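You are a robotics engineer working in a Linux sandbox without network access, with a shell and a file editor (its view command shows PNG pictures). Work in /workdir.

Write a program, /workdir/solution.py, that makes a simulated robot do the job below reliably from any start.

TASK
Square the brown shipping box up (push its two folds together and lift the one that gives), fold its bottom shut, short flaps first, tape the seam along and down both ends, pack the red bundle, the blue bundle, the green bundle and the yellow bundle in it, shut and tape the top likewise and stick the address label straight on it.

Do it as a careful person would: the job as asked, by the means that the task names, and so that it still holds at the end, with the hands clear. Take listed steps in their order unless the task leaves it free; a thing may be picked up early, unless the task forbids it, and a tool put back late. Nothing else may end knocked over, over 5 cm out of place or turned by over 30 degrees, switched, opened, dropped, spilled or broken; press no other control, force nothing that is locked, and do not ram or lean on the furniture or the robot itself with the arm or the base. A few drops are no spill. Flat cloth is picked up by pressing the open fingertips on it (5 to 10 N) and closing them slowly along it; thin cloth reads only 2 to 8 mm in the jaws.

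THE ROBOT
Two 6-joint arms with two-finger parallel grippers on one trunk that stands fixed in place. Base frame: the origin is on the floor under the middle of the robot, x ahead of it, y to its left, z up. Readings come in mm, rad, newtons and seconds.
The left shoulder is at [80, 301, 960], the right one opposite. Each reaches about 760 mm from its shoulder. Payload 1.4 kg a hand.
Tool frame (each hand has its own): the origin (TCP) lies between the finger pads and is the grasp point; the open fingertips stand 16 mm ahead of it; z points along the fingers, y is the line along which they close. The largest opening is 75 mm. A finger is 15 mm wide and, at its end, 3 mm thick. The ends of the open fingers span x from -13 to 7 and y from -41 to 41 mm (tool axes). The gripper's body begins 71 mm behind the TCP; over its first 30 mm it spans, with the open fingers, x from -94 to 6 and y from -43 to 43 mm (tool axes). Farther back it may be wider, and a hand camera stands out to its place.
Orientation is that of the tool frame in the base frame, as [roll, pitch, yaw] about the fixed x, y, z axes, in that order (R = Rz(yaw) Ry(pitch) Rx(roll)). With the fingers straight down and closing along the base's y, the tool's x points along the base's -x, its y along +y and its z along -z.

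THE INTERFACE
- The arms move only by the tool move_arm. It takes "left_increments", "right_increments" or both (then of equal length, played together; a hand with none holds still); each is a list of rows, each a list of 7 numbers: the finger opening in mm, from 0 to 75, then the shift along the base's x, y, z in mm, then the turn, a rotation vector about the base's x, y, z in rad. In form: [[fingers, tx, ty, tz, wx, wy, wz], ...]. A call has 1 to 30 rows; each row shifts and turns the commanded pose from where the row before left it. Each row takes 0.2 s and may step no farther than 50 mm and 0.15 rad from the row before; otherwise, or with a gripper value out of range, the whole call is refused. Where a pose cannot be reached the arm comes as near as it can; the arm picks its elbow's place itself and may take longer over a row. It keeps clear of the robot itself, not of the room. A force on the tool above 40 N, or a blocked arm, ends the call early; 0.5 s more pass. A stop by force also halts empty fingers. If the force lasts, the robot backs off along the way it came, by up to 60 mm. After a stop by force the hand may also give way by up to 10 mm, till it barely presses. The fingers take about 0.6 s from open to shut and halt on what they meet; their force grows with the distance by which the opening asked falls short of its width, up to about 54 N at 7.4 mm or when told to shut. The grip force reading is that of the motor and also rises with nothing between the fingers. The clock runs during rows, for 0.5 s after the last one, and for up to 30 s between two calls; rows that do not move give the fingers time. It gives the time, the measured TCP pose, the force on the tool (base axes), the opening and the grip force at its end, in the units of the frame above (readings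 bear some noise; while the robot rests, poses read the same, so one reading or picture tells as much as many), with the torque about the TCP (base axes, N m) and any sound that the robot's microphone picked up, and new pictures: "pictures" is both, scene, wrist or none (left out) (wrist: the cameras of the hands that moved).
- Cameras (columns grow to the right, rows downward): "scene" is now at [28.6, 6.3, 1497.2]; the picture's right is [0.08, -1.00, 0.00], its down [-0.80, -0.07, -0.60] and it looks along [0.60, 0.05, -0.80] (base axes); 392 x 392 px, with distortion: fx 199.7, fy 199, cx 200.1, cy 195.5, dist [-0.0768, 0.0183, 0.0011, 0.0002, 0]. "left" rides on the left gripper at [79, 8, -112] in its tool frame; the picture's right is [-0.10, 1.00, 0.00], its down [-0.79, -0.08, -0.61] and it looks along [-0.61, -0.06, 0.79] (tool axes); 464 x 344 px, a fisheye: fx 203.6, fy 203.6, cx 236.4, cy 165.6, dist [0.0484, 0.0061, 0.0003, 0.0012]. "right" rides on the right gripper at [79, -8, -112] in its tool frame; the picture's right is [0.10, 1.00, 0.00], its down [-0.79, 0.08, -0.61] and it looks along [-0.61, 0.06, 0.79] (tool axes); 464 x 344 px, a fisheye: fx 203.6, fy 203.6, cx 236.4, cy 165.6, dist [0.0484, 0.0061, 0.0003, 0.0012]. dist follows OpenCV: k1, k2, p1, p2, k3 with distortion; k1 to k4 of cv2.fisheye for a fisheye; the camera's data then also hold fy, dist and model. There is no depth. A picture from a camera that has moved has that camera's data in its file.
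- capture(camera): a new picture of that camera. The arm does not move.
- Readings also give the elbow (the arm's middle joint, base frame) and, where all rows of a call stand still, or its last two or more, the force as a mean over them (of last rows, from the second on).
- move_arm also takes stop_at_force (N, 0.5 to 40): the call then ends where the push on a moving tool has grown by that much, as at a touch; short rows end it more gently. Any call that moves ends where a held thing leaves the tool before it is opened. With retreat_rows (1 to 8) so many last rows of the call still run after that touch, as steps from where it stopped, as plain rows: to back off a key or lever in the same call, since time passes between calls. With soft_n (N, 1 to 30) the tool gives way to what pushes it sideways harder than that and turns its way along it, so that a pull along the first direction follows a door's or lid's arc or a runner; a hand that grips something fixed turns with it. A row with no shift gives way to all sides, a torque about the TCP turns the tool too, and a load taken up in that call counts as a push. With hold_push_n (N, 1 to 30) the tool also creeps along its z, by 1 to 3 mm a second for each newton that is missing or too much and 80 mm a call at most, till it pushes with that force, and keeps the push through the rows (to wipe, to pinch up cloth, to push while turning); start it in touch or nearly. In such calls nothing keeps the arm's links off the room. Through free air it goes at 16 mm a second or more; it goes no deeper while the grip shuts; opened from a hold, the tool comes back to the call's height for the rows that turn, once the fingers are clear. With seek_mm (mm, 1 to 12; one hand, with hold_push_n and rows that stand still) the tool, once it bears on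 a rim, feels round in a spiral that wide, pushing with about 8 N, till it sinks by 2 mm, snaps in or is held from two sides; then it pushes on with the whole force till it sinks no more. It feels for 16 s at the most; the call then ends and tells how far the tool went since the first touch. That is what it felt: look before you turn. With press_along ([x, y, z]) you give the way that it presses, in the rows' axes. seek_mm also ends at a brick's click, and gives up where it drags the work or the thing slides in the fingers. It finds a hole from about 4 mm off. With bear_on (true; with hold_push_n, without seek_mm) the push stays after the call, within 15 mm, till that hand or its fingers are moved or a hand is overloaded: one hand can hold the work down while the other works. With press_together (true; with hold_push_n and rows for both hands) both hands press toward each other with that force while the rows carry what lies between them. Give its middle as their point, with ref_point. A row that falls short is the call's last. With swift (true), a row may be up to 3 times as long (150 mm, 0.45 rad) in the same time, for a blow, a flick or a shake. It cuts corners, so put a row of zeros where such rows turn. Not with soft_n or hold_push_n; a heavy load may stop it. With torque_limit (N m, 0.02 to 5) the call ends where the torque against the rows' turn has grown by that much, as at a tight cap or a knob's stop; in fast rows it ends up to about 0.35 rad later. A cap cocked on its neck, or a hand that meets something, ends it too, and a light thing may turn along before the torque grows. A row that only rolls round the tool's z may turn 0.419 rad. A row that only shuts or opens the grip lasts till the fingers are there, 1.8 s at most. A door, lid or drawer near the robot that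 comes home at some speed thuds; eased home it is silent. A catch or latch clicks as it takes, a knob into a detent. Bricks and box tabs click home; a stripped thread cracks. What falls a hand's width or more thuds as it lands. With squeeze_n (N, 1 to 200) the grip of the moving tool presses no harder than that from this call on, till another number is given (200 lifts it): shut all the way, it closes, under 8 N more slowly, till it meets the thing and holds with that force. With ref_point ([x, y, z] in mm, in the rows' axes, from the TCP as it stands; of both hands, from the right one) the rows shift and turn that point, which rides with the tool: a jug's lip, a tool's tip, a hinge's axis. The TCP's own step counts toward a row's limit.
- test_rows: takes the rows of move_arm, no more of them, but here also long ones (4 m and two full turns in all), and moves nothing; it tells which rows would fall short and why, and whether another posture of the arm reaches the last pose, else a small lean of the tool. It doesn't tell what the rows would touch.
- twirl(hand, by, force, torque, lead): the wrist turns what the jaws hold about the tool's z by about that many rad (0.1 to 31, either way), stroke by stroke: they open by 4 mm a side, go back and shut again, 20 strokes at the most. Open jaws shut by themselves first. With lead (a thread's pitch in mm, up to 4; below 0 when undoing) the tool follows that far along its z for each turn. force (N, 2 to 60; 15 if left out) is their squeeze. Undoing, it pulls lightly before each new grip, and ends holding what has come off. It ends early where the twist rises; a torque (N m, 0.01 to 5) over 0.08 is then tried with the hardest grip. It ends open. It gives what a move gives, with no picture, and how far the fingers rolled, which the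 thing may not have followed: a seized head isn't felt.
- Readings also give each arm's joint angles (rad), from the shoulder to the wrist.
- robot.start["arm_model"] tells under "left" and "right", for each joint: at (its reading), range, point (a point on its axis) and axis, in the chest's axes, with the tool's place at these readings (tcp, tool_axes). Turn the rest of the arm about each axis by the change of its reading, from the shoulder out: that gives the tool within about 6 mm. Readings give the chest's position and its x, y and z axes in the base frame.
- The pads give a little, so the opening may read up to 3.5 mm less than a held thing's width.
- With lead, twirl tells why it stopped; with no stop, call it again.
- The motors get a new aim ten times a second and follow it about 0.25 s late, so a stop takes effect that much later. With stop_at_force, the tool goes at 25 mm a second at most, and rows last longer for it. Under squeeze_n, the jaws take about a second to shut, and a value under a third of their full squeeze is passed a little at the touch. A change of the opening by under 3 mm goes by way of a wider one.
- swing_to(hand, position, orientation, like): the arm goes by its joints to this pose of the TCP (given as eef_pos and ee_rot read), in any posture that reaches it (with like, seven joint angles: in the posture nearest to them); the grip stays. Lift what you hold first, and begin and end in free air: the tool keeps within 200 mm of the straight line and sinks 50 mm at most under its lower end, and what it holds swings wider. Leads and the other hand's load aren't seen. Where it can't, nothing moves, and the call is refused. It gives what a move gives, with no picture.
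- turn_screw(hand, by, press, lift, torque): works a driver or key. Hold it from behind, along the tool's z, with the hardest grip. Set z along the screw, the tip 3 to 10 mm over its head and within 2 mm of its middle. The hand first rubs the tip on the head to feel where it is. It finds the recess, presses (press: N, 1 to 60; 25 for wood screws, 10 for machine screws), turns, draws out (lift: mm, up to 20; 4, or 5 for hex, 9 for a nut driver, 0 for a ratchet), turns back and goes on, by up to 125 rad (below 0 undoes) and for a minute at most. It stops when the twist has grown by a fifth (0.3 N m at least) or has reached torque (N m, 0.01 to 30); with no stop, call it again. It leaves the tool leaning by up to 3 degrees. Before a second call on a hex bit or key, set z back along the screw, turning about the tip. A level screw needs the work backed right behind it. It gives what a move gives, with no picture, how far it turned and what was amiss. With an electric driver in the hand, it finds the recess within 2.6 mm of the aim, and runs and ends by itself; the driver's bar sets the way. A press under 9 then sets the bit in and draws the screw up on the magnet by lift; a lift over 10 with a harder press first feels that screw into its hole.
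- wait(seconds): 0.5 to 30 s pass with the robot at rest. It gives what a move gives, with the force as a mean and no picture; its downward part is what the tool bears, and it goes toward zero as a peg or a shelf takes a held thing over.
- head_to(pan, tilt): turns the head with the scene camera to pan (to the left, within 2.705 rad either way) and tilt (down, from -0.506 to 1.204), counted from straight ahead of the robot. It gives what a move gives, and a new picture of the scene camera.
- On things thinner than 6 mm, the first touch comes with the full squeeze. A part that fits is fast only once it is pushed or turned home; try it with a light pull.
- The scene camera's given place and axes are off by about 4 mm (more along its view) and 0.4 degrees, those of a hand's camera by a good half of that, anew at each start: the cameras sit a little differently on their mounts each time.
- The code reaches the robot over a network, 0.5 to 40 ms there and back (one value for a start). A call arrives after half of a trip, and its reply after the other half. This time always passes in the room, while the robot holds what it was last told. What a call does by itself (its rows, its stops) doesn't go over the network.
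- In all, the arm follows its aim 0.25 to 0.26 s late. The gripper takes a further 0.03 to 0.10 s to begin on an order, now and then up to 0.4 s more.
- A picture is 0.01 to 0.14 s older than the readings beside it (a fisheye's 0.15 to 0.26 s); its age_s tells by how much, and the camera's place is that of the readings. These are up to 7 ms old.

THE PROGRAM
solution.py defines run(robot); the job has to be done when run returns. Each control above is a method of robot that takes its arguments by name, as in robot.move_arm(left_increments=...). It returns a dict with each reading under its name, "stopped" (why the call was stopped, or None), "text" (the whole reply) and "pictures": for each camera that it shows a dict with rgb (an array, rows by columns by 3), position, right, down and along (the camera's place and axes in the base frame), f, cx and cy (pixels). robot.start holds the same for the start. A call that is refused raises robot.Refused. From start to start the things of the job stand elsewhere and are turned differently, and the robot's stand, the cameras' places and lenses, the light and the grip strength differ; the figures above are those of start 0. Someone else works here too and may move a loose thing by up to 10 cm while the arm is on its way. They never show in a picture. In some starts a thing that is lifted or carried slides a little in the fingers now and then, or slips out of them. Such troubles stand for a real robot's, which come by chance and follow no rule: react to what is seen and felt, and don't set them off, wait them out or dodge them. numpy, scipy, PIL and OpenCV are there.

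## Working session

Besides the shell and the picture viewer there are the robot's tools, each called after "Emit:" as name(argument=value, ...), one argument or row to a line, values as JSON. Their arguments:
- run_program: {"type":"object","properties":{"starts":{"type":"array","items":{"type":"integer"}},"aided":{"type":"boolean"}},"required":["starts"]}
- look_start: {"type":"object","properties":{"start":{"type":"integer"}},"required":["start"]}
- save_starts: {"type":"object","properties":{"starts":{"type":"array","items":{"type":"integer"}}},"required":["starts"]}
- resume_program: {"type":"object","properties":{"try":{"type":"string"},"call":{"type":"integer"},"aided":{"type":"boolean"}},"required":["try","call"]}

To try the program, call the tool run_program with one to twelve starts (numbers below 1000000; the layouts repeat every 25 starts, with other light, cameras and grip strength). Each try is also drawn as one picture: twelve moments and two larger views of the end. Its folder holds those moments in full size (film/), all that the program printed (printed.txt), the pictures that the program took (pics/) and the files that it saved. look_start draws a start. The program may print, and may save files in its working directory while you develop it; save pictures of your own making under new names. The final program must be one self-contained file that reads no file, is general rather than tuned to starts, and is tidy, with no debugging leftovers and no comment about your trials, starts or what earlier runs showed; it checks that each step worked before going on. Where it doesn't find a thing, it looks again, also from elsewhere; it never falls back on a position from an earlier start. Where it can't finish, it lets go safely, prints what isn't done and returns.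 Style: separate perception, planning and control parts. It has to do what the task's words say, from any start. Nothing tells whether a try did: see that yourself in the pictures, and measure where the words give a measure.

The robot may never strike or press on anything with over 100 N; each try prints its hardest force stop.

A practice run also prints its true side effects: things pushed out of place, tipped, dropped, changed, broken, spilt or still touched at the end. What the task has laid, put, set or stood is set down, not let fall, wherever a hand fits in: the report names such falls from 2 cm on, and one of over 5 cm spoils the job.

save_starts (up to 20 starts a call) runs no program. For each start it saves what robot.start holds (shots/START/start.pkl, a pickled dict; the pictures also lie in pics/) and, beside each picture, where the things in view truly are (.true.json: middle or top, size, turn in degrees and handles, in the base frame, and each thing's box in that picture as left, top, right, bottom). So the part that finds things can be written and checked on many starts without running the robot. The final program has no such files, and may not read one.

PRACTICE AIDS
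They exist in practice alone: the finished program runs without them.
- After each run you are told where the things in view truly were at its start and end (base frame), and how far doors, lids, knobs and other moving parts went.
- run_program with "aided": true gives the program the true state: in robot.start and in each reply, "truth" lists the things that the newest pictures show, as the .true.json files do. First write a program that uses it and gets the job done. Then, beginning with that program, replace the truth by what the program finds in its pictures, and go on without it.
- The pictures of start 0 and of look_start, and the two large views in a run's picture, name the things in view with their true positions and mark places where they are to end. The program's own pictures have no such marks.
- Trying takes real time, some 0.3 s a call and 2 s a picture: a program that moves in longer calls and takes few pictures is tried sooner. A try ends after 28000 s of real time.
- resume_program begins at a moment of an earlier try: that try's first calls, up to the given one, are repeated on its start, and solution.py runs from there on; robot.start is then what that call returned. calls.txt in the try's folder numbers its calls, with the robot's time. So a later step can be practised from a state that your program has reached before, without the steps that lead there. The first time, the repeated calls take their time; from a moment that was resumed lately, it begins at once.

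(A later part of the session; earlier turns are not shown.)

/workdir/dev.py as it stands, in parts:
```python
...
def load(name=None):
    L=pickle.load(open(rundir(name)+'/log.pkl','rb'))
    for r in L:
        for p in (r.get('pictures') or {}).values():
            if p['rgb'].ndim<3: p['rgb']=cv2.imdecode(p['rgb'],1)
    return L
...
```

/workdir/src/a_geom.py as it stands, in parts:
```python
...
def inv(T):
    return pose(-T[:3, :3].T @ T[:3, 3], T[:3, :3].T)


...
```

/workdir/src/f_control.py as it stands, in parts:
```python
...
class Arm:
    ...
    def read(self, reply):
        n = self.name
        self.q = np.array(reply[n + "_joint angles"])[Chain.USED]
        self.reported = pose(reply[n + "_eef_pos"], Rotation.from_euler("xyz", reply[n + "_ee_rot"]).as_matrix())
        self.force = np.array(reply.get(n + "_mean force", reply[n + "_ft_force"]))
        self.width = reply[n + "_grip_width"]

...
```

```bash
cd /workdir && grep -v "\[4[345]\.[0-9]" tmp/slips.txt; python3 - <<'EOF'
exec(open('/workdir/dev.py').read())
L=load('078_start47')
for r in L:
    if 359<=r['n']<=371 and r.get('truth'):
        for t in r['truth']:
            if t.get('name','').startswith('red'): print(r['n'],{k:v for k,v in t.items() if k in('centre','yaw','tilt','foot_top_z')},np.round(r.get('left_eef_pos',0)),r.get('left_grip_width'))
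EOF
grep -o "lift.*" runs/078_start47/out.txt | head -3; cat src/e0_handling.py
```

```text
ok 060_start28 red 314 9 13.6 [  40. -270.   16.] [33.7, 33.7, 33.1, 33.1, 33.1, 33.1, 33.1, 33.1, 33.1]
LOST 078_start47 red 365 5 8.6 [  32. -460.  134.] [35.3, 35.3, 35.2, 35.2, 0.0]
359 {'centre': [431.0, 566.0, 757.0], 'yaw': 8.0, 'tilt': 0, 'foot_top_z': [740.0, 774.0]} [424. 551. 836.] 70.3
360 {'centre': [431.0, 566.0, 757.0], 'yaw': 8.0, 'tilt': 0, 'foot_top_z': [740.0, 774.0]} 0 None
361 {'centre': [431.0, 566.0, 757.0], 'yaw': 8.0, 'tilt': 0, 'foot_top_z': [740.0, 774.0]} [429. 560. 838.] 70.3
362 {'centre': [510.0, 562.0, 757.0], 'yaw': 5.0, 'tilt': 0, 'foot_top_z': [740.0, 774.0]} [434. 563. 765.] 70.3
363 {'centre': [510.0, 562.0, 757.0], 'yaw': 5.0, 'tilt': 0, 'foot_top_z': [740.0, 774.0]} [436. 560. 760.] 70.3
364 {'centre': [510.0, 562.0, 757.0], 'yaw': 5.0, 'tilt': 0, 'foot_top_z': [740.0, 774.0]} [437. 560. 760.] 70.3
365 {'centre': [513.0, 565.0, 757.0], 'yaw': -7.0, 'tilt': 0, 'foot_top_z': [740.0, 774.0]} [438. 560. 760.] 35.3
366 {'centre': [511.0, 565.0, 838.0], 'yaw': -7.0, 'tilt': 1, 'foot_top_z': [820.0, 856.0]} [436. 561. 841.] 35.3
367 {'centre': [526.0, 49.0, 964.0], 'yaw': -43.0, 'tilt': 14, 'foot_top_z': [936.0, 992.0]} [466. 100. 972.] 35.2
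368 {'centre': [526.0, 49.0, 964.0], 'yaw': -43.0, 'tilt': 14, 'foot_top_z': [936.0, 992.0]} 0 None
369 {'centre': [529.0, 42.0, 972.0], 'yaw': -43.0, 'tilt': 14, 'foot_top_z': [945.0, 1000.0]} [468.  92. 978.] 35.2
370 {'centre': [468.0, 29.0, 770.0], 'yaw': -157.0, 'tilt': 90, 'foot_top_z': [747.0, 793.0]} [469. 100. 894.] 0.0
371 {'centre': [468.0, 29.0, 770.0], 'yaw': -157.0, 'tilt': 90, 'foot_top_z': [747.0, 793.0]} [469. 101. 900.] 14.1
# ============================================================================
# Planning: moving things about on the table
# ============================================================================
class Touch:
    """A hand on a thing: its pose in the thing's frame, its opening, and its way off in the thing's axes."""

    def __init__(self, arm, local, width, away=None, thicker=6):
        self.arm, self.local, self.width = arm, local, width
        self.thicker = thicker      # by how much the thing may be thicker here than where it is usually held
        self.away = 45 * EZ - 30 * local[:3, 2] if away is None else vec(*away)

    def at(self, frame, off=0.0):
        return frame @ shifted(self.local, off * self.away)

    def way_in(self, frame):
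        return [self.at(frame, off) for off in (1, 0.6, 0.3, 0)]


class Plan:
    """The hands on a thing, and the frames through which they take it."""

    def __init__(self, touches, way=(), result=None):
        self.touches, self.way, self.result = list(touches), list(way), result
        self.arms = [t.arm for t in self.touches]


def footprint(parts, margin=0.0):
    return np.vstack([type(p)(p.place, 2 * p.half + (0, 2 * margin, 0)).filling(30) for p in parts if p.half[2]])


class TablePlanner:
    """Chooses grasps, and places for the flat box, the bundles and the tape gun."""
    FIXED = ("leaflet", "feeder")
    TAPING_GRASP = pose((40, 0, -6), ry(-10) @ rz(180) @ DOWN)      # the only way round that reaches the box's ends
    GUN_LOOKOUT = pose((370, -410, 1000), rz(35) @ ry(-15) @ DOWN)

    def __init__(self, left, right, scene):
        self.left, self.right, self.scene = left, right, scene

    def arm_for(self, name):
        return self.left if name in BUNDLES else self.right

    def spot(self, x, y, margin):
        """A point on the table, taken a little nearer if the instruction card stands within the margin behind it."""
        edge = apply(self.scene.places["leaflet"], np.outer(np.linspace(-1, 1, 20), EY * LEAFLET.half))
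        return vec(np.clip(edge[np.abs(edge[:, 1] - y) < 100, 0].min(initial=np.inf) - margin, x - 22, x), y, TABLE)

    @property
    def station(self):
        """Where the box is worked on."""
        return self.spot(np.clip(self.scene.places["table"][0, 3] + 120, 435, 470), 25, 170)

    @staticmethod
    def parked(arm):
        """Out of the scene camera's view."""
        return pose((200, 560 * arm.side, 1000), rz(50 * arm.side) @ DOWN)

    def vantage_points(self):
        """Tool poses from which both hand cameras see the flat box and the instruction card, in varied postures."""
        target = self.scene.box.foot[:3, 3] + (90, 0, 20)

        def looking(arm, x, y, z, roll):
            eye = vec(x, y * arm.side, z)
            return placed(eye, aim(target - eye, -EZ) @ rz(roll * arm.side) @ ry(18), (79, 0, -112))

        cameras = [(450, 400, 930, 0), (450, 280, 1000, 45), (250, 250, 1000, 90),
                   (250, 100, 1000, -90), (250, -50, 1000, 0), (250, 250, 1000, -90)]
        return [{self.left: looking(self.left, *cameras[a]), self.right: looking(self.right, *cameras[b])}
                for a, b in ((2, 5), (1, 3), (0, 4), (4, 0), (3, 1), (5, 2))]

    def lookouts(self, name):
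        """A hand, and poses from which its camera sees what the box may hide from the head."""
        arm = self.arm_for(name)
        return arm, [pose((x, y * arm.side, 960), rz(turn * arm.side) @ ry(-pitch) @ DOWN)
                     for x, y, turn, pitch in ((440, 320, -30, 10), (260, 400, 0, -10))]

    def way_out(self, arm):
        """A short straight way to more room."""
        T, things = arm.goal, self.scene.blocks()
        if Sweep(arm, [T], arm.grip, things, None).room() > 2 * ROOMY:
            return T
        ways = [60 * unit(up * EZ - back * T[:3, 2] + aside * arm.side * EY)
                for up, back, aside in ((1, 0, 0), (1, 1, 0), (0, 1, 0), (1, 0, 2), (1, 1, 1))]
        options = [(shifted(T, way), 0, [Sweep(arm, [shifted(T, way / 2), shifted(T, way)], arm.grip, things, None)])
                   for way in ways]
        return best_few(options, 1, -np.inf)[0][1]

    def sweeps(self, arm, poses, width, *without, held=()):
        """The poses against the things, and against the table, which the hand may come closer to."""
        return [Sweep(arm, poses, width, self.scene.only("table"), allow=1.0, gain=4.0),
                Sweep(arm, poses, width, self.scene.blocks("table", *without), held)]

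    def room_at(self, points, places, blocks):
        """For each place of a thing, how far its points stay from the blocks, and its middle from the table's rim."""
        points = apply(np.array(places), points)
        top = self.scene.only("table")[0]
        inside = -top.excess(apply(inv(top.place), points.mean(1)))[:, :2].max(1)
        return np.minimum(inside - 48, clearance(points, 0, blocks))

    def in_the_way(self, name, zone):
        return clearance(apply(self.scene.frame(name), footprint(self.scene.parts(name))), 0, zone) < 0

    def neighbours(self, name):
        """The box and the bundles that lie close to a bundle, the nearest first."""
        points = apply(self.scene.frame(name), footprint(PARTS[name]))
        gaps = {other: min(block.distance(points).min() for block in self.scene.only(other))
                for other in ("box", *BUNDLES)
                if other != name and other not in self.scene.packed and self.scene.knows(other)}
        return [other for other in sorted(gaps, key=gaps.get) if gaps[other] < 150]

    def grasps(self, name, pitches=(0, 15, 30, 42, 50), offsets=(0, -25, -45), place=None):
        """The best ways (merit, touch) to take a bundle or the gun where it lies, or the best one at a given place."""
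        def option(local, width, cost):
            touch = Touch(self.arm_for(name), local, width)
            return touch, cost, self.sweeps(touch.arm, touch.way_in(place), width, name)

        place, count = (self.scene.frame(name), 8) if place is None else (place, 1)
        if name == "gun":
            options = [option(pose((u, 0, -4), ry(-pitch) @ DOWN), width, 0.05 * (pitch - u - width))
                       for pitch, u, width in product(pitches, (30, 10), (55, 42)) if not self.scene.gun_stance]
            return best_few(options, count) or best_few(self.fallen_gun_grasps(pitches, place), 3 * count)
        return best_few((option(pose(R=rz(turn)) @ placed((u, 0, -8), ry(-pitch) @ DOWN, NAIL), width,
                                -0.1 * u - 0.5 * (width - 72))
                         for turn, pitch, u, width in product((0, 180), pitches, offsets, (72, 60))), count)

    def fallen_gun_grasps(self, pitches, place):
        """Options for taking the gun by its handle from any side, or by its roll if it stands on edge."""
        arm, stance, gun = self.right, self.scene.stance("gun"), [part.at(place) for part in self.scene.parts("gun")]
        spots = [(EX * u, slant, abs(slant) / 5, 54) for u in (45, 10, -25) for slant in (0, -20, 20, -36, 36)]
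        if abs(stance[2, 2]) < 0.5:
            spots.append((ROLL, 0, 32, OPEN))
        for (point, slant, short, width), turn, pitch in product(spots, (0, 180), pitches):
            axes = rz(turn) @ rx(slant) @ ry(-pitch) @ DOWN
            touch = Touch(arm, placed(apply(stance, point), axes, EZ * short), width, thicker=width - 34)
            way = touch.way_in(place)
            yield touch, 0.3 * abs(slant) - 0.04 * point[0], [
                *self.sweeps(arm, way, width, "gun"), Sweep(arm, way, width, gun, gain=3.0)]

    def taping_grasp(self):
        return Touch(self.right, self.TAPING_GRASP, 55, (-8, 0, 58))

    def take_gun(self):
        touch = self.taping_grasp()
        sweeps = self.sweeps(self.right, touch.way_in(self.scene.frame("gun")), touch.width, "gun")
        return choose([(Plan([touch]), 0, sweeps)], "take the tape gun")

    def free_places(self, name, zone, for_use=False, without=()):
        """Places outside the zone, each with a cost that is low if the thing can be taken there for its use."""
        arm, height = (self.right, 29) if name == "gun" else (self.left, 17)
        radii, turns = ((range(230, 561, 25), (-112, -98, -85, -72, -35, 0, 35, 72, 85, 98, 112)) if name == "gun" else
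                        (range(290, 511, 27), (-30, 0, 30, 150, 180, 210)))
        places = np.array([pose((*arm.chain.base[:2], TABLE + height), rz(way)) @ pose(EX * radius, rz(turn))
                           for radius in radii for way in np.arange(-70, 70, 1500 / radius) for turn in turns])
        things, points = self.scene.blocks(name, "table", *without), footprint(PARTS[name])
        places = places[self.room_at(points[::9], places, things + zone) > -20]
        room = np.minimum(self.room_at(points, places, things) - 8, self.room_at(points, places, zone))
        if name == "gun":
            ways = places[:, None] @ np.array(self.taping_grasp().way_in(pose()))
            spare = MM_PER_RAD * arm.chain.slack(arm.solve(ways, rough=True)).min(1)
            spare = np.minimum(spare, arm_clearance(arm, arm.solve(ways[:, -1]), things, 55, ()))
        else:
            spare = clearance(apply(places, footprint(PARTS[name], 18)), 0, things)
        costs = 12 * ramp(spare, 22, 8) + 20 * (spare < 8) + 6 * ramp(room, 20, 6)
        fit = (room > 6) & ((costs <= 20) | (not for_use))
        near_rim = ramp(self.room_at(points, places, []), 75, 10)       # should it slip, it would fall to the floor
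        return list(zip(places[fit], (costs + 5 * near_rim)[fit]))

    def leavings(self, name, touch):
        """Ways to set a thing down: the touch, the parts in the hand that may jut out of its place, and a cost.

        If the hand can't lay the gun flat, it leaves it to tip over onto its side plate, or at least stands it on edge.
        """
        arm, grasp = touch.arm, inv(self.scene.stance(name)) @ touch.local
        body = apply(grasp, [point for point in hand_outline(OPEN) if point[2] < -30])
        if name != "gun" or body[:, 2].min() > -17:
            return [(Touch(arm, grasp, min(touch.width, 62)), (), 0)]
        held, width = [part.at(inv(grasp)) for part in PARTS[name]], min(touch.width + 10, OPEN)
        stances = [(propped(lean, edge), cost)
                   for lean, cost in ((25, 0), (40, 3), (55, 8), (90, 60)) for edge in GUN_EDGES]
        return [(Touch(arm, stance @ grasp, width, 20 * EZ - 65 * (stance @ grasp)[:3, 2]), held, cost)
                for stance, cost in stances + [(GUN_STANCES[1], 120)] if apply(stance, body)[:, 2].min() > -17]

    def move(self, name, places, grasps=None):
        """Take a thing to one of the places (with their costs). The plan's result is the touch that leaves it there."""
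        now = grasps[0][1].arm.goal if grasps else self.scene.frame(name)
        places = sorted(((place, cost + 0.01 * gap(now, place)[0]) for place, cost in places), key=lambda p: p[1])
        frames, things = np.reshape([place for place, _ in places], (-1, 4, 4)), self.scene.blocks("table", name)
        ways = [(touch, leaving, held, cost - merit) for merit, touch in grasps or self.grasps(name)
                for leaving, held, cost in self.leavings(name, touch)]
        options = []
        for touch, leaving, held, awkward in ways:
            reached = touch.arm.chain.slack(touch.arm.solve(frames @ leaving.local, rough=True)) > 0
            options += [(Plan([touch], [place], leaving), cost + awkward,
                         [Sweep(touch.arm, leaving.way_in(place), leaving.width, things, held)])
                        for place, cost in list(compress(places, reached))[:min(250, 2000 // len(ways))]]
        return choose(options, f"move the {NAMES[name]}")

    def pressings(self, name, out):
        """Touches on top of a thing, with their costs. The axes `out`, in its frame, have x away from the shoulder."""
        arm, spots = self.arm_for(name), [(vec(u, 0, 17), abs(u) / 12) for u in (-48, -25, 0, 25, 48)]
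        if name == "gun":
            stance = self.scene.stance(name)
            top = apply(stance, ROLL) + EZ * (55 - 28 * abs(stance[2, 2]))
            spots = [(top - out[:, 0] * nearer, nearer / 6) for nearer in (0, 30)]
        for pitch, (spot, odd) in product((12, 30, 38, 45), spots):
            yield (Touch(arm, placed(spot, out @ ry(-pitch) @ DOWN, NAIL), 24),
                   odd + np.interp(pitch, (12, GRIPPING, 45), (4, 0, 5)))
        if name in BUNDLES:     # on its side the hand reaches farther: one finger presses, one hangs before the rim
            body, ahead = PARTS[name][0], out[:, 0]
            for pitch, side, (spot, odd) in product((36, 42), (1, -1), spots[::2]):
                to_rim = ((body.half + spot * np.sign(ahead)) / (np.abs(ahead) + 1e-6)).min()
                hanging, width = spot - out @ (to_rim + 6, 0, 28), 28 / math.sin(rad(pitch))
                local = placed(hanging, out @ ry(-pitch) @ DOWN @ rz(90 * side), (-3, -side * width / 2, 16))
                if body.distance(hanging) > 4:
                    yield Touch(arm, local, width), odd + 0.2 * pitch

    def rake(self, name, zone):
        """Press on a thing that can't be grasped where it lies, and draw it nearer and into line with the arm."""
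        now, parts = self.scene.frame(name), self.scene.parts(name)
        arm, things = self.arm_for(name), self.scene.blocks(name, "table")
        out, turns = rz(bearing(now[:3, 3] - arm.chain.base)), [0] if name == "gun" else range(-50, 51, 25)
        ways, options = [], []
        for heading, far, turn in product((*range(-90, 91, 15), *range(120, 241, 30)), (40, 80, 120, 170), turns):
            way = between(now, nudged(now, *(out @ rz(heading) @ EX * -far)[:2], turn), 5)
            room = self.room_at(footprint(parts), way, things)
            if room[1:].min() > min(room[0] - 1, 8):
                reach = way[-1][:2, 3] - arm.chain.base[:2]
                askew = abs(wrap(bearing(way[-1][:3, 0]) - bearing(reach), 180))
                beside = self.room_at(footprint(parts, 18), way[-1:], things + zone)[0]
                awkward = max(0, math.hypot(*reach) + 2 * askew - 570, 320 - math.hypot(*reach))
                ways.append((0.15 * awkward + 12 * ramp(beside, 15, -15) + 0.02 * far, way))
        touches = [(touch, odd) for touch, odd in self.pressings(name, now[:3, :3].T @ out)
                   if Sweep(arm, [touch.at(now)], touch.width).reach() > 0]
        for cost, way in sorted(ways, key=lambda w: w[0])[:50]:
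            merit = max([-10, *(merit for merit, _ in self.grasps(name, (10, 30, 48), (0, -45), way[-1]))])
            for touch, odd in touches:
                poses = [touch.at(now, 1), *(touch.at(frame) for frame in way)]
                options.append((Plan([touch], way[1:]), cost + odd - merit, self.sweeps(arm, poses, touch.width, name)))
        return choose(options, f"draw the {NAMES[name]} nearer")
```

```bash
cd /workdir && cat > jumps.py <<'EOF'
import sys,re; RUNS=sys.argv[1:]
exec(open('/workdir/dev.py').read())
for run in RUNS:
    L=load(run); last={}; steps=[(int(m[2]),int(m[1])) for m in re.finditer(r'== (\d+) .*?\[(\d+)\]',open(f'/workdir/runs/{run}/out.txt').read())]
    busy=[]
    for i,r in enumerate(L):
        if not r.get('state') or 'left_grip_width' not in r or not r.get('truth'): continue
        st=pickle.loads(r['state'])
        busy=(busy+[[(st[h].get('thing'),bool(np.any(st[h]['push'])),r[h+'_grip_width']) for h in('left','right')]])[-2:]
        seen=set()
        for t in r['truth']:
            nm=t['name']
            if 'foot_top_z' not in t or nm in seen: continue
            seen.add(nm); c=np.array(t['centre'])
            if nm in last and np.linalg.norm(c-last[nm][0])>22 and abs(c[2]-last[nm][0][2])<40:
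                d=min(np.linalg.norm(np.array(r[h+'_eef_pos'])-last[nm][0]) for h in('left','right'))
                held=any(b[0] and b[0] in nm for bb in busy for b in bb); push=any(b[1] for bb in busy for b in bb) or ('box' in nm and any(bb[0][2]<8 for bb in busy))
                if not held and not push and r['n']-last[nm][1]<6:
                    print(run,r['n'],'step',max([k for n,k in steps if n<r['n']],default=-1),nm,(c-last[nm][0]).round(),'hand %.0f->%.0f'%(last[nm][2],d))
            last[nm]=(c,r['n'],min(np.linalg.norm(np.array(r[h+'_eef_pos'])-c) for h in('left','right')))
EOF
R=$(ls runs/0{6?,7?}_*/log.pkl 2>/dev/null | cut -d/ -f2); echo $R | xargs -n 50 -P2 python3 jumps.py > tmp/jumps.txt; wc -l tmp/jumps.txt; sort tmp/jumps.txt | cut -c1-110 | head -70
```

```text
477 tmp/jumps.txt
 514 step 11 red bundle [-36.  69.   1.] hand 189->227
060_start25 430 step 11 blue bundle [-34. -93.   0.] hand 218->162
060_start25 430 step 11 green bundle [   3. -145.    0.] hand 202->125
060_start25 430 step 11 red bundle [   9. -142.    0.] hand 215->152
060_start25 430 step 11 yellow bundle [-37. -93.   0.] hand 202->136
060_start25 453 step 11 blue bundle [24. 26.  0.] hand 193->210
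060_start25 453 step 11 green bundle [-14.  82.   0.] hand 171->202
060_start25 453 step 11 red bundle [-20.  78.   0.] hand 182->227
060_start25 453 step 11 yellow bundle [27. 28.  0.] hand 180->187
060_start27 302 step 6 brown shipping box [ 74.   1. -35.] hand 64->85
060_start27 465 step 11 blue bundle [ -9. -86.  -1.] hand 212->156
060_start27 465 step 11 green bundle [  24. -147.    1.] hand 203->114
060_start27 465 step 11 red bundle [  28. -143.    1.] hand 217->143
060_start27 465 step 11 yellow bundle [-22. -90.  -1.] hand 205->136
060_start27 488 step 11 green bundle [-24.  77.   0.] hand 156->204
060_start27 488 step 11 red bundle [-27.  73.  -1.] hand 166->226
060_start27 488 step 11 yellow bundle [19. 20.  0.] hand 175->190
060_start28 255 step 6 brown shipping box [-73.   1.   4.] hand 72->87
060_start28 260 step 6 brown shipping box [ 30.   0. -13.] hand 121->59
060_start28 297 step 7 red bundle [-14. -57.   0.] hand 84->32
060_start28 299 step 7 red bundle [ 21. -38.   5.] hand 69->74
060_start28 469 step 11 blue bundle [-28. -84.   0.] hand 213->159
060_start28 469 step 11 green bundle [   3. -143.    0.] hand 199->115
060_start28 469 step 11 red bundle [  16. -133.    0.] hand 207->142
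060_start28 469 step 11 yellow bundle [-38. -91.   0.] hand 204->138
060_start28 491 step 11 blue bundle [18. 28.  1.] hand 186->216
060_start28 491 step 11 green bundle [-12.  87.   1.] hand 166->194
060_start28 491 step 11 red bundle [-24.  77.   2.] hand 172->228
060_start28 491 step 11 yellow bundle [29. 34.  1.] hand 179->185
060_start29 308 step 6 brown shipping box [-31.   9.  -8.] hand 56->70
060_start29 409 step 8 blue bundle [-38.  51.   0.] hand 93->94
060_start29 564 step 11 blue bundle [-37. -91.   0.] hand 213->161
060_start29 564 step 11 green bundle [  -6. -152.    0.] hand 205->132
060_start29 564 step 11 red bundle [  -3. -155.    0.] hand 225->162
060_start29 564 step 11 yellow bundle [ -46. -102.    0.] hand 204->136
060_start29 586 step 11 blue bundle [29. 20.  0.] hand 192->214
060_start29 586 step 11 green bundle [ 1. 82.  0.] hand 180->197
060_start29 586 step 11 red bundle [-2. 84.  0.] hand 199->218
060_start29 586 step 11 yellow bundle [38. 31.  0.] hand 181->181
060_start30 294 step 6 brown shipping box [-55.   0. -14.] hand 43->55
060_start30 53 step 1 red bundle [-49.  27.   0.] hand 352->80
060_start30 55 step 1 red bundle [-37.  19.   0.] hand 95->96
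060_start31 261 step 6 brown shipping box [-55.   2.  -8.] hand 59->73
060_start31 418 step 11 blue bundle [-28. -86.   0.] hand 210->158
060_start31 418 step 11 green bundle [  -1. -143.    0.] hand 204->130
060_start31 418 step 11 red bundle [   6. -135.    0.] hand 214->153
060_start31 418 step 11 yellow bundle [-37. -95.   0.] hand 202->136
060_start31 440 step 11 blue bundle [16. 30.  1.] hand 186->219
060_start31 440 step 11 green bundle [-14.  93.   2.] hand 176->205
060_start31 440 step 11 red bundle [-22.  83.   1.] hand 183->232
060_start31 440 step 11 yellow bundle [26. 39.  2.] hand 180->186
060_start32 415 step 11 blue bundle [-29. -86.   0.] hand 214->163
060_start32 415 step 11 green bundle [   3. -145.    0.] hand 207->131
060_start32 415 step 11 red bundle [   9. -139.    0.] hand 219->156
060_start32 415 step 11 yellow bundle [-38. -92.   0.] hand 204->141
060_start32 436 step 11 blue bundle [19. 24.  0.] hand 192->221
060_start32 436 step 11 green bundle [-14.  85.   0.] hand 178->205
060_start32 436 step 11 red bundle [-20.  79.   0.] hand 188->231
060_start32 436 step 11 yellow bundle [29. 30.  0.] hand 184->190
060_start33 475 step 11 blue bundle [-17. -72.   0.] hand 152->168
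060_start33 475 step 11 green bundle [  15. -129.    0.] hand 168->193
060_start33 475 step 11 red bundle [  18. -127.    0.] hand 190->212
060_start33 475 step 11 yellow bundle [-27. -78.   0.] hand 125->146
060_start33 499 step 11 green bundle [-29.  72.   0.] hand 154->200
060_start33 499 step 11 red bundle [-32.  69.   0.] hand 165->222
060_start33 499 step 11 yellow bundle [ 8. 21.  0.] hand 168->186
060_start34 467 step 11 blue bundle [-18. -99.   0.] hand 217->158
060_start34 467 step 11 green bundle [  18. -153.    0.] hand 205->121
060_start34 467 step 11 red bundle [  23. -148.    0.] hand 219->150
060_start34 467 step 11 yellow bundle [ -25. -100.    0.] hand 203->131
```

```bash
cd /workdir && sort tmp/jumps.txt | grep -v "step 11 .*bundle" | grep -v "step [36] brown" | cut -c1-90 | sed 's/_start/:/; s/brown shipping //; s/ bundle//' | head -70; echo; sort tmp/jumps.txt | grep "step [36] brown" | sed 's/_start/:/; s/brown shipping //' | awk '{printf "%s; ", $0} END{print ""}' | cut -c1-2500
```

```text
060:28 297 step 7 red [-14. -57.   0.] hand 84->32
060:28 299 step 7 red [ 21. -38.   5.] hand 69->74
060:29 409 step 8 blue [-38.  51.   0.] hand 93->94
060:30 53 step 1 red [-49.  27.   0.] hand 352->80
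060:30 55 step 1 red [-37.  19.   0.] hand 95->96
060:35 230 step 5 blue tape gun [ -7.   0. -21.] hand 53->62
061:39071_start110 82 step 1 red [21. 47.  0.] hand 88->31
061:52 72 step 1 blue [ 45. -38.   0.] hand 330->81
061:52 74 step 1 blue [ 21. -19.   0.] hand 101->101
061:54 194 step 4 box [-17.  33.   0.] hand 136->141
061:58 400 step 8 blue [75. -2.  0.] hand 80->9
061:58 410 step 8 box [19. -7. 34.] hand 200->82
061:58 414 step 8 box [  2.  -4. -32.] hand 78->81
061:58 429 step 9 blue [-25.  19.   0.] hand 216->247
061:58 429 step 9 red [-25.  20.  -1.] hand 224->248
063:51 347 step 7 red [77. 19.  0.] hand 95->41
064:84 380 step 8 blue [10. 47.  0.] hand 100->99
064:85 231 step 5 blue tape gun [-11.   5. -23.] hand 52->67
071:111 317 step 5 leaflet [22.  4.  0.] hand 358->352
071:112 138 step 3 green [ 68. -20.   0.] hand 107->34
071:125 273 step 5 blue tape gun [-24. -10.  -9.] hand 42->100
071:127 129 step 3 red [ -6. -37.   0.] hand 436->85
071:127 131 step 3 red [ -9. -57.   0.] hand 89->89
071:127 259 step 5 blue tape gun [ -4.   6. -25.] hand 111->117
071:127 260 step 5 blue tape gun [-29. -16. -35.] hand 120->161
071:128 201 step 5 packing marker [42.  6.  1.] hand 303->355
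071:131 100 step 1 yellow [ -8. -78.   0.] hand 89->15
072:114 302 step 5 blue tape gun [-142.  -75.    0.] hand 156->335
076:21 63 step 1 blue [-22. -52.   0.] hand 84->32
077:23 186 step 1 yellow [22.  9.  0.] hand 95->50
077:24 133 step 1 green [22.  6.  0.] hand 114->63
077:24 167 step 1 green [23.  7.  0.] hand 116->65
078:40 145 step 3 blue [56. 40.  0.] hand 332->263
078:47 362 step 7 red [79. -4.  0.] hand 81->9
078:72 133 step 3 blue [ 90. -17.   0.] hand 380->226

060:27 302 step 6 box [ 74.   1. -35.] hand 64->85; 060:28 255 step 6 box [-73.   1.   4.] hand 72->87; 060:28 260 step 6 box [ 30.   0. -13.] hand 121->59; 060:29 308 step 6 box [-31.   9.  -8.] hand 56->70; 060:30 294 step 6 box [-55.   0. -14.] hand 43->55; 060:31 261 step 6 box [-55.   2.  -8.] hand 59->73; 060:35 317 step 6 box [-30.   1.  -6.] hand 60->74; 060:36 262 step 6 box [-65.   0. -12.] hand 48->60; 061:38 239 step 6 box [ 49.  -2. -25.] hand 51->66; 061:50 288 step 6 box [-23.   1.  -6.] hand 61->77; 061:52 320 step 6 box [-59.   3.  -8.] hand 65->80; 061:53 235 step 6 box [-35.   0.  -7.] hand 73->89; 061:55 364 step 6 box [-33.   6. -24.] hand 46->51; 061:56 308 step 6 box [-44.   1.  -6.] hand 63->76; 061:58 333 step 6 box [-57.  -1.  -8.] hand 84->75; 063:75 322 step 6 box [-40.   0.  -4.] hand 60->75; 063:76 259 step 6 box [-25.   0.  -3.] hand 54->69; 064:51 320 step 6 box [-69.  -1.  -4.] hand 50->65; 064:51 323 step 6 box [-73.  -5. -10.] hand 99->153; 064:77 336 step 6 box [-42.  -1.  -7.] hand 61->80; 064:79 328 step 6 box [-79.   0.   3.] hand 52->68; 064:79 331 step 6 box [-67.  -2. -21.] hand 104->92; 064:81 302 step 6 box [-23.   0.  -4.] hand 62->76; 064:83 328 step 6 box [-61.   5.  -9.] hand 53->71; 064:84 278 step 6 box [-29.   1.  -6.] hand 58->74; 064:85 259 step 6 box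 [-24.  -1.   0.] hand 53->70; 064:85 262 step 6 box [-39.   7.  -8.] hand 73->108; 064:87 297 step 6 box [-59.   5. -10.] hand 53->67; 078:40 308 step 6 box [-55.  -3.  -8.] hand 50->68; 078:40 311 step 6 box [-27.   0.  -1.] hand 92->91; 078:45 271 step 6 box [-69.  -1.  -5.] hand 45->60; 078:47 323 step 6 box [-56.  10.  -2.] hand 57->71; 078:47 326 step 6 box [31. 13. -7.] hand 96->54; 078:49 278 step 6 box [-23.   1.  -6.] hand 61->77; 078:71 278 step 6 box [-97.   2.  -1.] hand 63->79; 078:71 280 step 6 box [-36.   0. -15.] hand 133->132; 078:72 277 step 6 box [-22.   2.  -6.] hand 57->73; 
```

```bash
cd /workdir && cat > boxseq.py <<'EOF'
import sys; A=sys.argv[1:]
exec(open('/workdir/dev.py').read())
for a in A:
    run,n0,n1=a.split(':'); L=load(run); print(run); last=None
    for r in L:
        if int(n0)<=r['n']<=int(n1) and r.get('truth'):
            T=[t for t in r['truth'] if 'box' in t['name']]
            if len(T)<5: continue
            ax=[t for t in T if 'axis' in t and 'wall' in t['name']]
            v=np.array(ax[0]['axis']) if ax else np.zeros(3)
            s='%s floor %s z%s pitch %.0f flaps %s'%(T[0]['centre'],T[1].get('top'),T[0]['foot_top_z'],np.degrees(np.arctan2(v[0],v[2])),[round(t['now']) for t in T if 'now' in t])
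            if s!=last: print(' ',r['n'],s,np.round(r.get('left_eef_pos',0)))
            last=s
EOF
python3 boxseq.py 078_start71:273:281 064_start51:315:326 064_start79:323:334 078_start45:266:274 078_start40:303:313 078_start49:262:281
```

```text
078_start71
  273 [462.0, -59.0, 876.0] floor [463.0, 28.0, 921.0] z[826.0, 927.0] pitch 0 flaps [92, 0, 0, 90, 90, 90, 88, 0, 0] [415. 134. 857.]
  274 [463.0, -58.0, 876.0] floor [463.0, 28.0, 921.0] z[826.0, 927.0] pitch 0 flaps [92, 0, 0, 90, 90, 90, 88, 0, 0] [414. 132. 857.]
  275 [447.0, -59.0, 898.0] floor [495.0, 26.0, 896.0] z[773.0, 1022.0] pitch 96 flaps [92, 0, 0, 90, 90, 90, 88, 0, 0] [447. 129. 956.]
  276 [448.0, -59.0, 872.0] floor [495.0, 26.0, 862.0] z[742.0, 1001.0] pitch 108 flaps [92, 0, 0, 90, 90, 90, 88, 0, 0] [459. 128. 931.]
  278 [351.0, -57.0, 871.0] floor [392.0, 29.0, 893.0] z[741.0, 1001.0] pitch 66 flaps [90, 90, 92, 90, 88, 0, 0, 0, 0] [463. 162. 928.]
  279 [348.0, -57.0, 870.0] floor [389.0, 29.0, 892.0] z[740.0, 1000.0] pitch 66 flaps [90, 90, 92, 90, 88, 0, 0, 0, 0] 0
  280 [315.0, -57.0, 856.0] floor [353.0, 30.0, 880.0] z[726.0, 985.0] pitch 62 flaps [90, 90, 92, 90, 88, 0, 1, 0, 0] [459. 163. 928.]
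  281 [315.0, -57.0, 856.0] floor [353.0, 30.0, 880.0] z[726.0, 985.0] pitch 62 flaps [90, 90, 90, 92, 88, 1, 0, 0, 0] [459. 163. 988.]
064_start51
  315 [476.0, -65.0, 876.0] floor [477.0, 22.0, 921.0] z[826.0, 927.0] pitch 0 flaps [92, 0, 1, 90, 90, 90, 88, 1] [412. 129. 873.]
  316 [477.0, -65.0, 876.0] floor [478.0, 22.0, 921.0] z[826.0, 927.0] pitch 0 flaps [92, 0, 1, 90, 90, 90, 88, 1] [412. 127. 873.]
  317 [453.0, -64.0, 900.0] floor None z[770.0, 1030.0] pitch 109 flaps [92, 0, 1, 90, 90, 90, 88, 1] [448. 126. 961.]
  318 [460.0, -65.0, 872.0] floor [500.0, 23.0, 857.0] z[742.0, 1002.0] pitch 114 flaps [92, 0, 1, 90, 90, 90, 88, 1] [459. 125. 932.]
  319 [460.0, -65.0, 872.0] floor [500.0, 23.0, 856.0] z[742.0, 1002.0] pitch 114 flaps [92, 0, 1, 90, 90, 90, 88, 1] [460. 128. 931.]
  320 [391.0, -66.0, 868.0] floor [433.0, 22.0, 876.0] z[743.0, 993.0] pitch 83 flaps [90, 90, 92, 90, 88, 0, 1, 1] [462. 158. 931.]
  321 [388.0, -66.0, 868.0] floor [430.0, 22.0, 878.0] z[743.0, 994.0] pitch 82 flaps [90, 90, 92, 90, 88, 0, 1, 1, 88] 0
  322 [318.0, -71.0, 859.0] floor [354.0, 15.0, 885.0] z[730.0, 987.0] pitch 59 flaps [90, 90, 92, 90, 88, 0, 1, 1] 0
  323 [318.0, -71.0, 858.0] floor [354.0, 15.0, 884.0] z[730.0, 987.0] pitch 59 flaps [1, 0, 92, 90, 90, 1, 88, 90] [236. 149. 861.]
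  326 [317.0, -71.0, 858.0] floor [354.0, 15.0, 883.0] z[729.0, 987.0] pitch 59 flaps [92, 0, 1, 90, 90, 1, 90, 88] [276. 143. 866.]
064_start79
  323 [471.0, -61.0, 876.0] floor [472.0, 26.0, 921.0] z[826.0, 927.0] pitch 0 flaps [92, 0, 90, 1, 90, 90, 88, 0] [409. 131. 876.]
  324 [473.0, -60.0, 876.0] floor [473.0, 27.0, 921.0] z[826.0, 927.0] pitch 0 flaps [92, 0, 90, 1, 90, 90, 88, 0] [408. 129. 877.]
  325 [457.0, -62.0, 900.0] floor [500.0, 26.0, 897.0] z[774.0, 1027.0] pitch 99 flaps [92, 0, 1, 90, 90, 90, 88, 0] [441. 125. 961.]
  326 [460.0, -65.0, 874.0] floor None z[744.0, 1004.0] pitch 108 flaps [92, 0, 1, 90, 90, 90, 88, 0] [453. 122. 930.]
  327 [459.0, -64.0, 872.0] floor None z[742.0, 1001.0] pitch 108 flaps [92, 0, 1, 90, 90, 90, 88, 0] [453. 125. 929.]
  328 [380.0, -64.0, 875.0] floor [421.0, 23.0, 892.0] z[746.0, 1005.0] pitch 73 flaps [90, 90, 92, 90, 88, 0, 1, 0] [456. 157. 930.]
  329 [380.0, -64.0, 875.0] floor None z[746.0, 1005.0] pitch 72 flaps [90, 92, 90, 88, 0, 1, 0, 0] 0
  330 [362.0, -64.0, 877.0] floor None z[747.0, 1007.0] pitch 65 flaps [90, 92, 90, 88, 0, 1, 0] 0
  331 [313.0, -66.0, 854.0] floor None z[724.0, 984.0] pitch 64 flaps [92, 2, 0, 90, 90, 88, 0] [297. 154. 866.]
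  333 [313.0, -66.0, 854.0] floor None z[724.0, 984.0] pitch 64 flaps [2, 0, 92, 90, 0, 88, 90] [236. 154. 860.]
078_start45
  266 [427.0, -63.0, 876.0] floor [427.0, 24.0, 921.0] z[826.0, 927.0] pitch 0 flaps [92, 0, 1, 90, 90, 90, 88, 0, 91] [370. 128. 860.]
  267 [429.0, -62.0, 877.0] floor [429.0, 25.0, 921.0] z[826.0, 927.0] pitch 0 flaps [92, 0, 1, 90, 90, 90, 88, 0, 91] [370. 127. 860.]
  268 [415.0, -65.0, 902.0] floor [456.0, 22.0, 889.0] z[773.0, 1031.0] pitch 104 flaps [92, 0, 1, 90, 90, 90, 88, 0, 90] [404. 125. 954.]
  269 [417.0, -66.0, 875.0] floor [455.0, 22.0, 856.0] z[745.0, 1005.0] pitch 117 flaps [92, 0, 1, 90, 90, 90, 88, 0, 90] [416. 123. 931.]
  270 [417.0, -66.0, 873.0] floor [455.0, 22.0, 855.0] z[743.0, 1003.0] pitch 117 flaps [92, 0, 1, 90, 90, 90, 88, 0, 90] [417. 125. 930.]
  271 [348.0, -67.0, 868.0] floor [389.0, 21.0, 874.0] z[745.0, 990.0] pitch 87 flaps [90, 92, 90, 90, 88, 0, 90, 1, 0] [419. 157. 926.]
  272 [346.0, -67.0, 869.0] floor [387.0, 21.0, 876.0] z[745.0, 992.0] pitch 85 flaps [90, 92, 90, 90, 88, 0, 90, 1, 0] 0
  273 [358.0, -65.0, 866.0] floor [397.0, 24.0, 867.0] z[743.0, 988.0] pitch 93 flaps [92, 90, 90, 90, 88, 0, 1, 90, 0] 0
  274 [351.0, -66.0, 863.0] floor [389.0, 24.0, 867.0] z[743.0, 983.0] pitch 90 flaps [92, 0, 1, 90, 90, 90, 1, 88, 90] [290. 150. 856.]
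078_start40
  303 [425.0, -63.0, 876.0] floor [427.0, 24.0, 921.0] z[826.0, 927.0] pitch 0 flaps [92, 0, 90, 1, 90, 88, 90, 1] [380. 128. 855.]
  304 [427.0, -63.0, 876.0] floor [428.0, 24.0, 921.0] z[826.0, 927.0] pitch 0 flaps [92, 0, 90, 1, 90, 88, 90, 1] [380. 127. 855.]
  305 [414.0, -61.0, 901.0] floor [455.0, 27.0, 895.0] z[773.0, 1029.0] pitch 104 flaps [92, 0, 1, 90, 90, 90, 88, 1] [409. 125. 963.]
  306 [415.0, -63.0, 872.0] floor [453.0, 25.0, 855.0] z[742.0, 1002.0] pitch 116 flaps [92, 0, 1, 90, 90, 90, 88, 1] [420. 124. 932.]
  307 [416.0, -63.0, 872.0] floor [453.0, 26.0, 855.0] z[742.0, 1002.0] pitch 116 flaps [92, 0, 1, 90, 90, 90, 88, 1] [421. 126. 931.]
  308 [361.0, -66.0, 864.0] floor [401.0, 23.0, 867.0] z[743.0, 985.0] pitch 91 flaps [92, 90, 90, 90, 88, 0, 1, 1] [423. 156. 933.]
  309 [358.0, -66.0, 864.0] floor [398.0, 23.0, 867.0] z[744.0, 984.0] pitch 90 flaps [90, 92, 90, 90, 88, 0, 1, 1, 88] 0
  310 [331.0, -66.0, 864.0] floor None z[743.0, 985.0] pitch 89 flaps [90, 90, 92, 90, 88, 0, 1, 1, 1] 0
  311 [334.0, -66.0, 863.0] floor None z[743.0, 983.0] pitch 90 flaps [92, 1, 0, 90, 90, 1, 90, 1, 88] [277. 145. 856.]
078_start49
  262 [408.0, -49.0, 876.0] floor [447.0, 28.0, 921.0] z[826.0, 927.0] pitch 0 flaps [92, 0, 90, 2, 90, 90, 88, 0, 0] [485. 122. 869.]
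  263 [411.0, -50.0, 878.0] floor [448.0, 28.0, 922.0] z[827.0, 928.0] pitch 0 flaps [92, 0, 90, 1, 90, 90, 88, 0, 0] [482. 116. 870.]
  264 [437.0, -59.0, 876.0] floor [437.0, 27.0, 921.0] z[826.0, 927.0] pitch 0 flaps [92, 0, 90, 1, 90, 90, 88, 0, 0] [426. 127. 877.]
  265 [437.0, -60.0, 876.0] floor [437.0, 27.0, 921.0] z[826.0, 927.0] pitch 0 flaps [92, 0, 90, 1, 90, 90, 88, 0, 0] [430. 130. 875.]
  266 [437.0, -60.0, 876.0] floor [437.0, 27.0, 921.0] z[826.0, 927.0] pitch 0 flaps [92, 0, 1, 90, 90, 90, 88, 0, 0] [436. 162. 875.]
  268 [437.0, -60.0, 876.0] floor [437.0, 27.0, 921.0] z[826.0, 927.0] pitch 0 flaps [92, 0, 1, 90, 90, 88, 90, 0, 0] [371. 161. 872.]
  273 [438.0, -59.0, 876.0] floor [438.0, 28.0, 921.0] z[826.0, 927.0] pitch 0 flaps [92, 0, 90, 1, 90, 90, 88, 0, 0] [368. 130. 874.]
  274 [439.0, -58.0, 877.0] floor [439.0, 28.0, 921.0] z[826.0, 927.0] pitch 0 flaps [92, 0, 90, 1, 90, 90, 88, 0, 0] [368. 128. 875.]
  275 [418.0, -57.0, 897.0] floor [462.0, 30.0, 894.0] z[770.0, 1024.0] pitch 100 flaps [92, 0, 1, 90, 90, 90, 88, 0, 0] [403. 128. 961.]
  276 [430.0, -56.0, 869.0] floor [474.0, 31.0, 866.0] z[743.0, 995.0] pitch 99 flaps [92, 0, 1, 90, 90, 90, 88, 0, 0] [415. 129. 930.]
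  277 [430.0, -56.0, 869.0] floor [474.0, 30.0, 866.0] z[743.0, 995.0] pitch 99 flaps [92, 0, 1, 90, 90, 90, 88, 0, 0] [415. 131. 929.]
  278 [407.0, -55.0, 863.0] floor None z[743.0, 983.0] pitch 90 flaps [92, 90, 90, 90, 0, 1, 88, 0, 1] [416. 161. 926.]
  279 [407.0, -55.0, 863.0] floor None z[743.0, 983.0] pitch 90 flaps [92, 90, 90, 90, 0, 1, 88, 0, 88, 1] 0
  281 [407.0, -55.0, 863.0] floor None z[743.0, 983.0] pitch 90 flaps [92, 1, 0, 90, 90, 1, 88, 90, 0, 88] [344. 161. 866.]
```

```bash
cd /workdir && cat > tips.py <<'EOF'
import sys; RUNS=sys.argv[1:]
exec(open('/workdir/dev.py').read())
def pitch(r):
    T=[t for t in r.get('truth') or [] if 'box' in t['name']]
    ax=[t for t in T if 'axis' in t and 'wall' in t['name']]
    if not ax: return None
    v=np.array(ax[0]['axis']); return np.degrees(np.arctan2(v[0],v[2])),np.array(T[0]['centre'])
for run in RUNS:
    L=[r for r in load(run) if r.get('state')]; S=[pickle.loads(r['state']) for r in L]
    for i in range(3,len(L)-4):
        a,b=S[i-1]['scene']['box'],S[i]['scene']['box']
        if a is None or abs(abs(a['stance'][2,2])-abs(b['stance'][2,2]))<.5 or 'left_eef_pos' not in L[i] or 'left_eef_pos' not in L[i-1]: continue
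        j=i-1
        while j>i-6 and not np.any(S[j]['left']['push']): j-=1
        e=j+1
        while np.any(S[j]['left']['push']): j-=1
        j+=1
        if not(pitch(L[j]) and pitch(L[e])): continue
        R=lambda r:Rotation.from_euler('xyz',r['left_ee_rot'])
        hand=np.degrees((R(L[e])*R(L[j]).inv()).as_rotvec()[1])
        kind='stand' if a['upper']==a['lower'] else 'half1' if a['upright'] else 'half2'
        after=[p for p in map(pitch,L[e+1:e+6]) if p]
        print(kind,run,L[e]['n'],'hand %.0f'%hand,'box %.0f'%((pitch(L[e])[0]-pitch(L[j])[0])%360),'dx %.0f'%(after[-1][1][0]-pitch(L[e])[1][0]),'edge %.0f'%(b['foot'][0,3]-S[i]['scene']['places']['table'][0,3]))
EOF
R=$(ls runs/0{6?,7?}_*/log.pkl 2>/dev/null | cut -d/ -f2); echo $R | xargs -n 100 python3 tips.py > tmp/tips.txt; python3 - <<'EOF'
import numpy as np
D=[l.split() for l in open('/workdir/tmp/tips.txt')]
for kind in('stand','half1','half2'):
    for h in(90,80,70):
        d=[(int(x[6]),int(x[8])) for x in D if x[0]==kind and abs(int(x[4])-h)<5]
        if d: print(kind,h,len(d),' '.join('%d/%d'%x for x in sorted(d)))
EOF
```

```text
stand 70 3 88/1 90/-1 90/0
half1 90 2 99/-7 120/93
half2 90 2 0/0 90/0Traceback (most recent call last):
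  File "/workdir/tips.py", line 22, in <module>
    after=[p for p in map(pitch,L[e+1:e+6]) if p]
                      ~~~^^^^^^^^^^^^^^^^^^
  File "/workdir/tips.py", line 7, in pitch
    v=np.array(ax[0]['axis']); return np.degrees(np.arctan2(v[0],v[2])),np.array(T[0]['centre'])
                                                                                 ~~~~^^^^^^^^^^
KeyError: 'centre'
```

```bash
cd /workdir && sed -i "s/    if not ax: return None/    if not ax or 'foot_top_z' not in T[0]: return None/" tips.py && cat > tipsum.py <<'EOF'
import numpy as np,sys
D=[l.split() for l in sys.stdin]
for kind in('stand','half1','half2'):
    for h in(90,80,70,60):
        d=[(int(x[6]),int(x[8])) for x in D if x[0]==kind and -5<=int(x[4])-h<5]
        if d: print(kind,h,len(d),' '.join('%d/%d'%x for x in sorted(d)))
EOF
R=$(ls runs/0{6?,7?}_*/log.pkl 2>/dev/null | cut -d/ -f2); echo $R | xargs -n 100 python3 tips.py > tmp/tips.txt; python3 tipsum.py < tmp/tips.txt;  grep half1 tmp/tips.txt | awk '{print $11}' | sort -n | tr '\n' ' '
```

```text
stand 80 29 84/-1 87/0 87/4 88/0 89/-1 89/-1 89/-1 89/-1 89/-1 89/-1 89/0 89/0 90/-1 90/-1 90/-1 90/-1 90/-1 90/-1 90/-1 90/0 90/0 90/0 90/0 90/0 90/0 90/0 90/0 90/0 90/0
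stand 70 36 76/4 77/12 87/-3 87/-1 87/0 87/1 87/2 87/2 88/1 89/-1 89/-1 89/-1 89/0 89/0 90/-2 90/-1 90/-1 90/-1 90/-1 90/0 90/0 90/0 90/0 90/0 90/0 90/0 90/0 90/0 90/0 90/0 90/0 90/0 90/0 90/0 90/0 90/0
half1 90 52 87/5 88/0 89/0 89/0 89/1 90/0 90/0 90/1 91/-2 95/-11 95/-5 96/-10 96/-5 97/-22 97/-11 98/-31 98/-8 98/3 99/-23 99/-20 99/-11 99/-7 100/-43 100/-42 100/-29 100/-15 102/-6 103/-31 103/-28 103/-9 104/-30 105/-33 106/-54 106/-37 107/-58 108/-146 108/-133 108/-55 108/-33 109/-61 109/-43 109/-25 110/-58 111/-64 114/-142 116/-82 116/-63 117/-66 117/114 120/-62 120/93 121/106
half2 90 43 0/0 0/0 0/0 0/0 89/-1 89/-1 89/0 89/0 90/-1 90/-1 90/-1 90/-1 90/-1 90/-1 90/0 90/0 90/0 90/0 90/0 90/0 90/0 90/0 90/0 90/0 90/0 90/0 90/0 90/0 90/0 90/0 90/0 90/0 90/0 90/0 90/0 90/0 90/0 90/0 90/0 90/0 90/0 90/0 90/0
half2 80 8 89/-1 90/-2 90/0 90/0 90/0 90/0 90/0 90/0
half2 70 1 90/0
106 109 109 109 109 113 115 115 116 116 118 122 125 125 128 128 128 128 130 131 131 134 170 170 170 173 173 173 176 176 176 176 178 179 179 179 179 179 180 182 182 182 182 185 224 224 224 233 233 233 234 236 
```

```bash
cd /workdir && python3 - <<'EOF'
s=open('tips.py').read()
s=s.replace("        print(kind,run","""        mid=' '.join('%.0f:%.0f'%(np.degrees((R(L[m])*R(L[j]).inv()).as_rotvec()[1]),(pitch(L[m])[0]-pitch(L[j])[0])%360) for m in range(j+1,e-1) if pitch(L[m]))
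        dz=[np.array(S[j][h]['aimed'])[0] for h in('left','right')]
        print(kind,run""").replace("['table'][0,3]))","['table'][0,3]),'mid',mid)")
open('tips.py','w').write(s)
EOF
R=$(ls runs/0{6?,7?}_*/log.pkl 2>/dev/null | cut -d/ -f2); echo $R | xargs -n 100 python3 tips.py > tmp/tips.txt; grep half1 tmp/tips.txt | awk '{print $7"<"$13}' | sort -n | tr '\n' ' '; echo;  grep half2 tmp/tips.txt | awk '{print $7"<"$13}' | sort -n | tr '\n' ' '; echo; grep stand tmp/tips.txt | awk '{print $7"<"$13}' | sort -n | tr '\n' ' '; grep half1 tmp/tips.txt | awk '$9>60'
```

```text
87<78:103 88<78:99 89<77:96 89<78:103 89<78:97 90<77:102 90<77:95 90<78:107 91<77:78 95<78:97 95<78:97 96<77:97 96<77:98 97<77:106 97<77:99 98<78:102 98<78:103 98<78:106 99<77:97 99<77:99 99<78:100 99<79:92 100<77:101 100<77:89 100<78:102 100<78:99 102<77:104 103<77:101 103<77:106 103<78:100 104<78:104 105<78:105 106<78:102 106<78:106 107<78:107 108<77:96 108<78:97 108<78:98 108<78:99 109<77:103 109<77:97 109<78:106 110<78:100 111<77:100 114<78:109 116<77:104 116<78:104 117<77:104 117<77:104 120<77:108 120<77:110 121<79:109 
0<76:3 0<77:358 0<78:1 0<78:2 89<77:89 89<78:85 89<78:92 89<79:87 89<79:89 90<70:90 90<76:106 90<76:123 90<76:88 90<76:90 90<76:97 90<77:102 90<77:102 90<77:105 90<77:106 90<77:107 90<77:108 90<77:77 90<77:77 90<77:83 90<77:83 90<77:85 90<77:87 90<77:89 90<77:89 90<77:90 90<77:92 90<77:94 90<77:96 90<77:99 90<78:100 90<78:80 90<78:86 90<78:87 90<78:89 90<78:91 90<78:91 90<78:92 90<78:92 90<78:96 90<79:81 90<79:90 90<79:90 90<79:90 90<79:90 90<79:90 90<80:90 90<80:91 
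76<70:75 77<70:77 84<80:83 87<69:83 87<70:84 87<70:84 87<70:87 87<71:84 87<71:85 87<80:85 87<81:81 88<70:87 88<80:91 89<70:86 89<70:88 89<70:90 89<71:87 89<71:87 89<78:94 89<79:83 89<79:87 89<80:90 89<80:91 89<80:92 89<80:92 89<80:94 90<68:86 90<69:71 90<69:73 90<69:81 90<69:82 90<69:83 90<69:84 90<69:85 90<69:90 90<69:90 90<70:74 90<70:76 90<70:85 90<70:89 90<70:89 90<70:89 90<70:90 90<70:90 90<70:91 90<71:85 90<71:85 90<71:88 90<78:93 90<79:89 90<79:90 90<79:93 90<80:82 90<80:82 90<80:83 90<80:90 90<80:90 90<80:91 90<80:91 90<80:92 90<80:92 90<80:93 90<81:81 90<81:85 90<81:93 half1 060_start27 301 hand 90 box 120 dx 93 edge 170 mid 77:110
half1 061_start38 238 hand 91 box 121 dx 106 edge 182 mid 79:109
half1 063_start61 337 hand 90 box 117 dx 114 edge 176 mid 77:104
```

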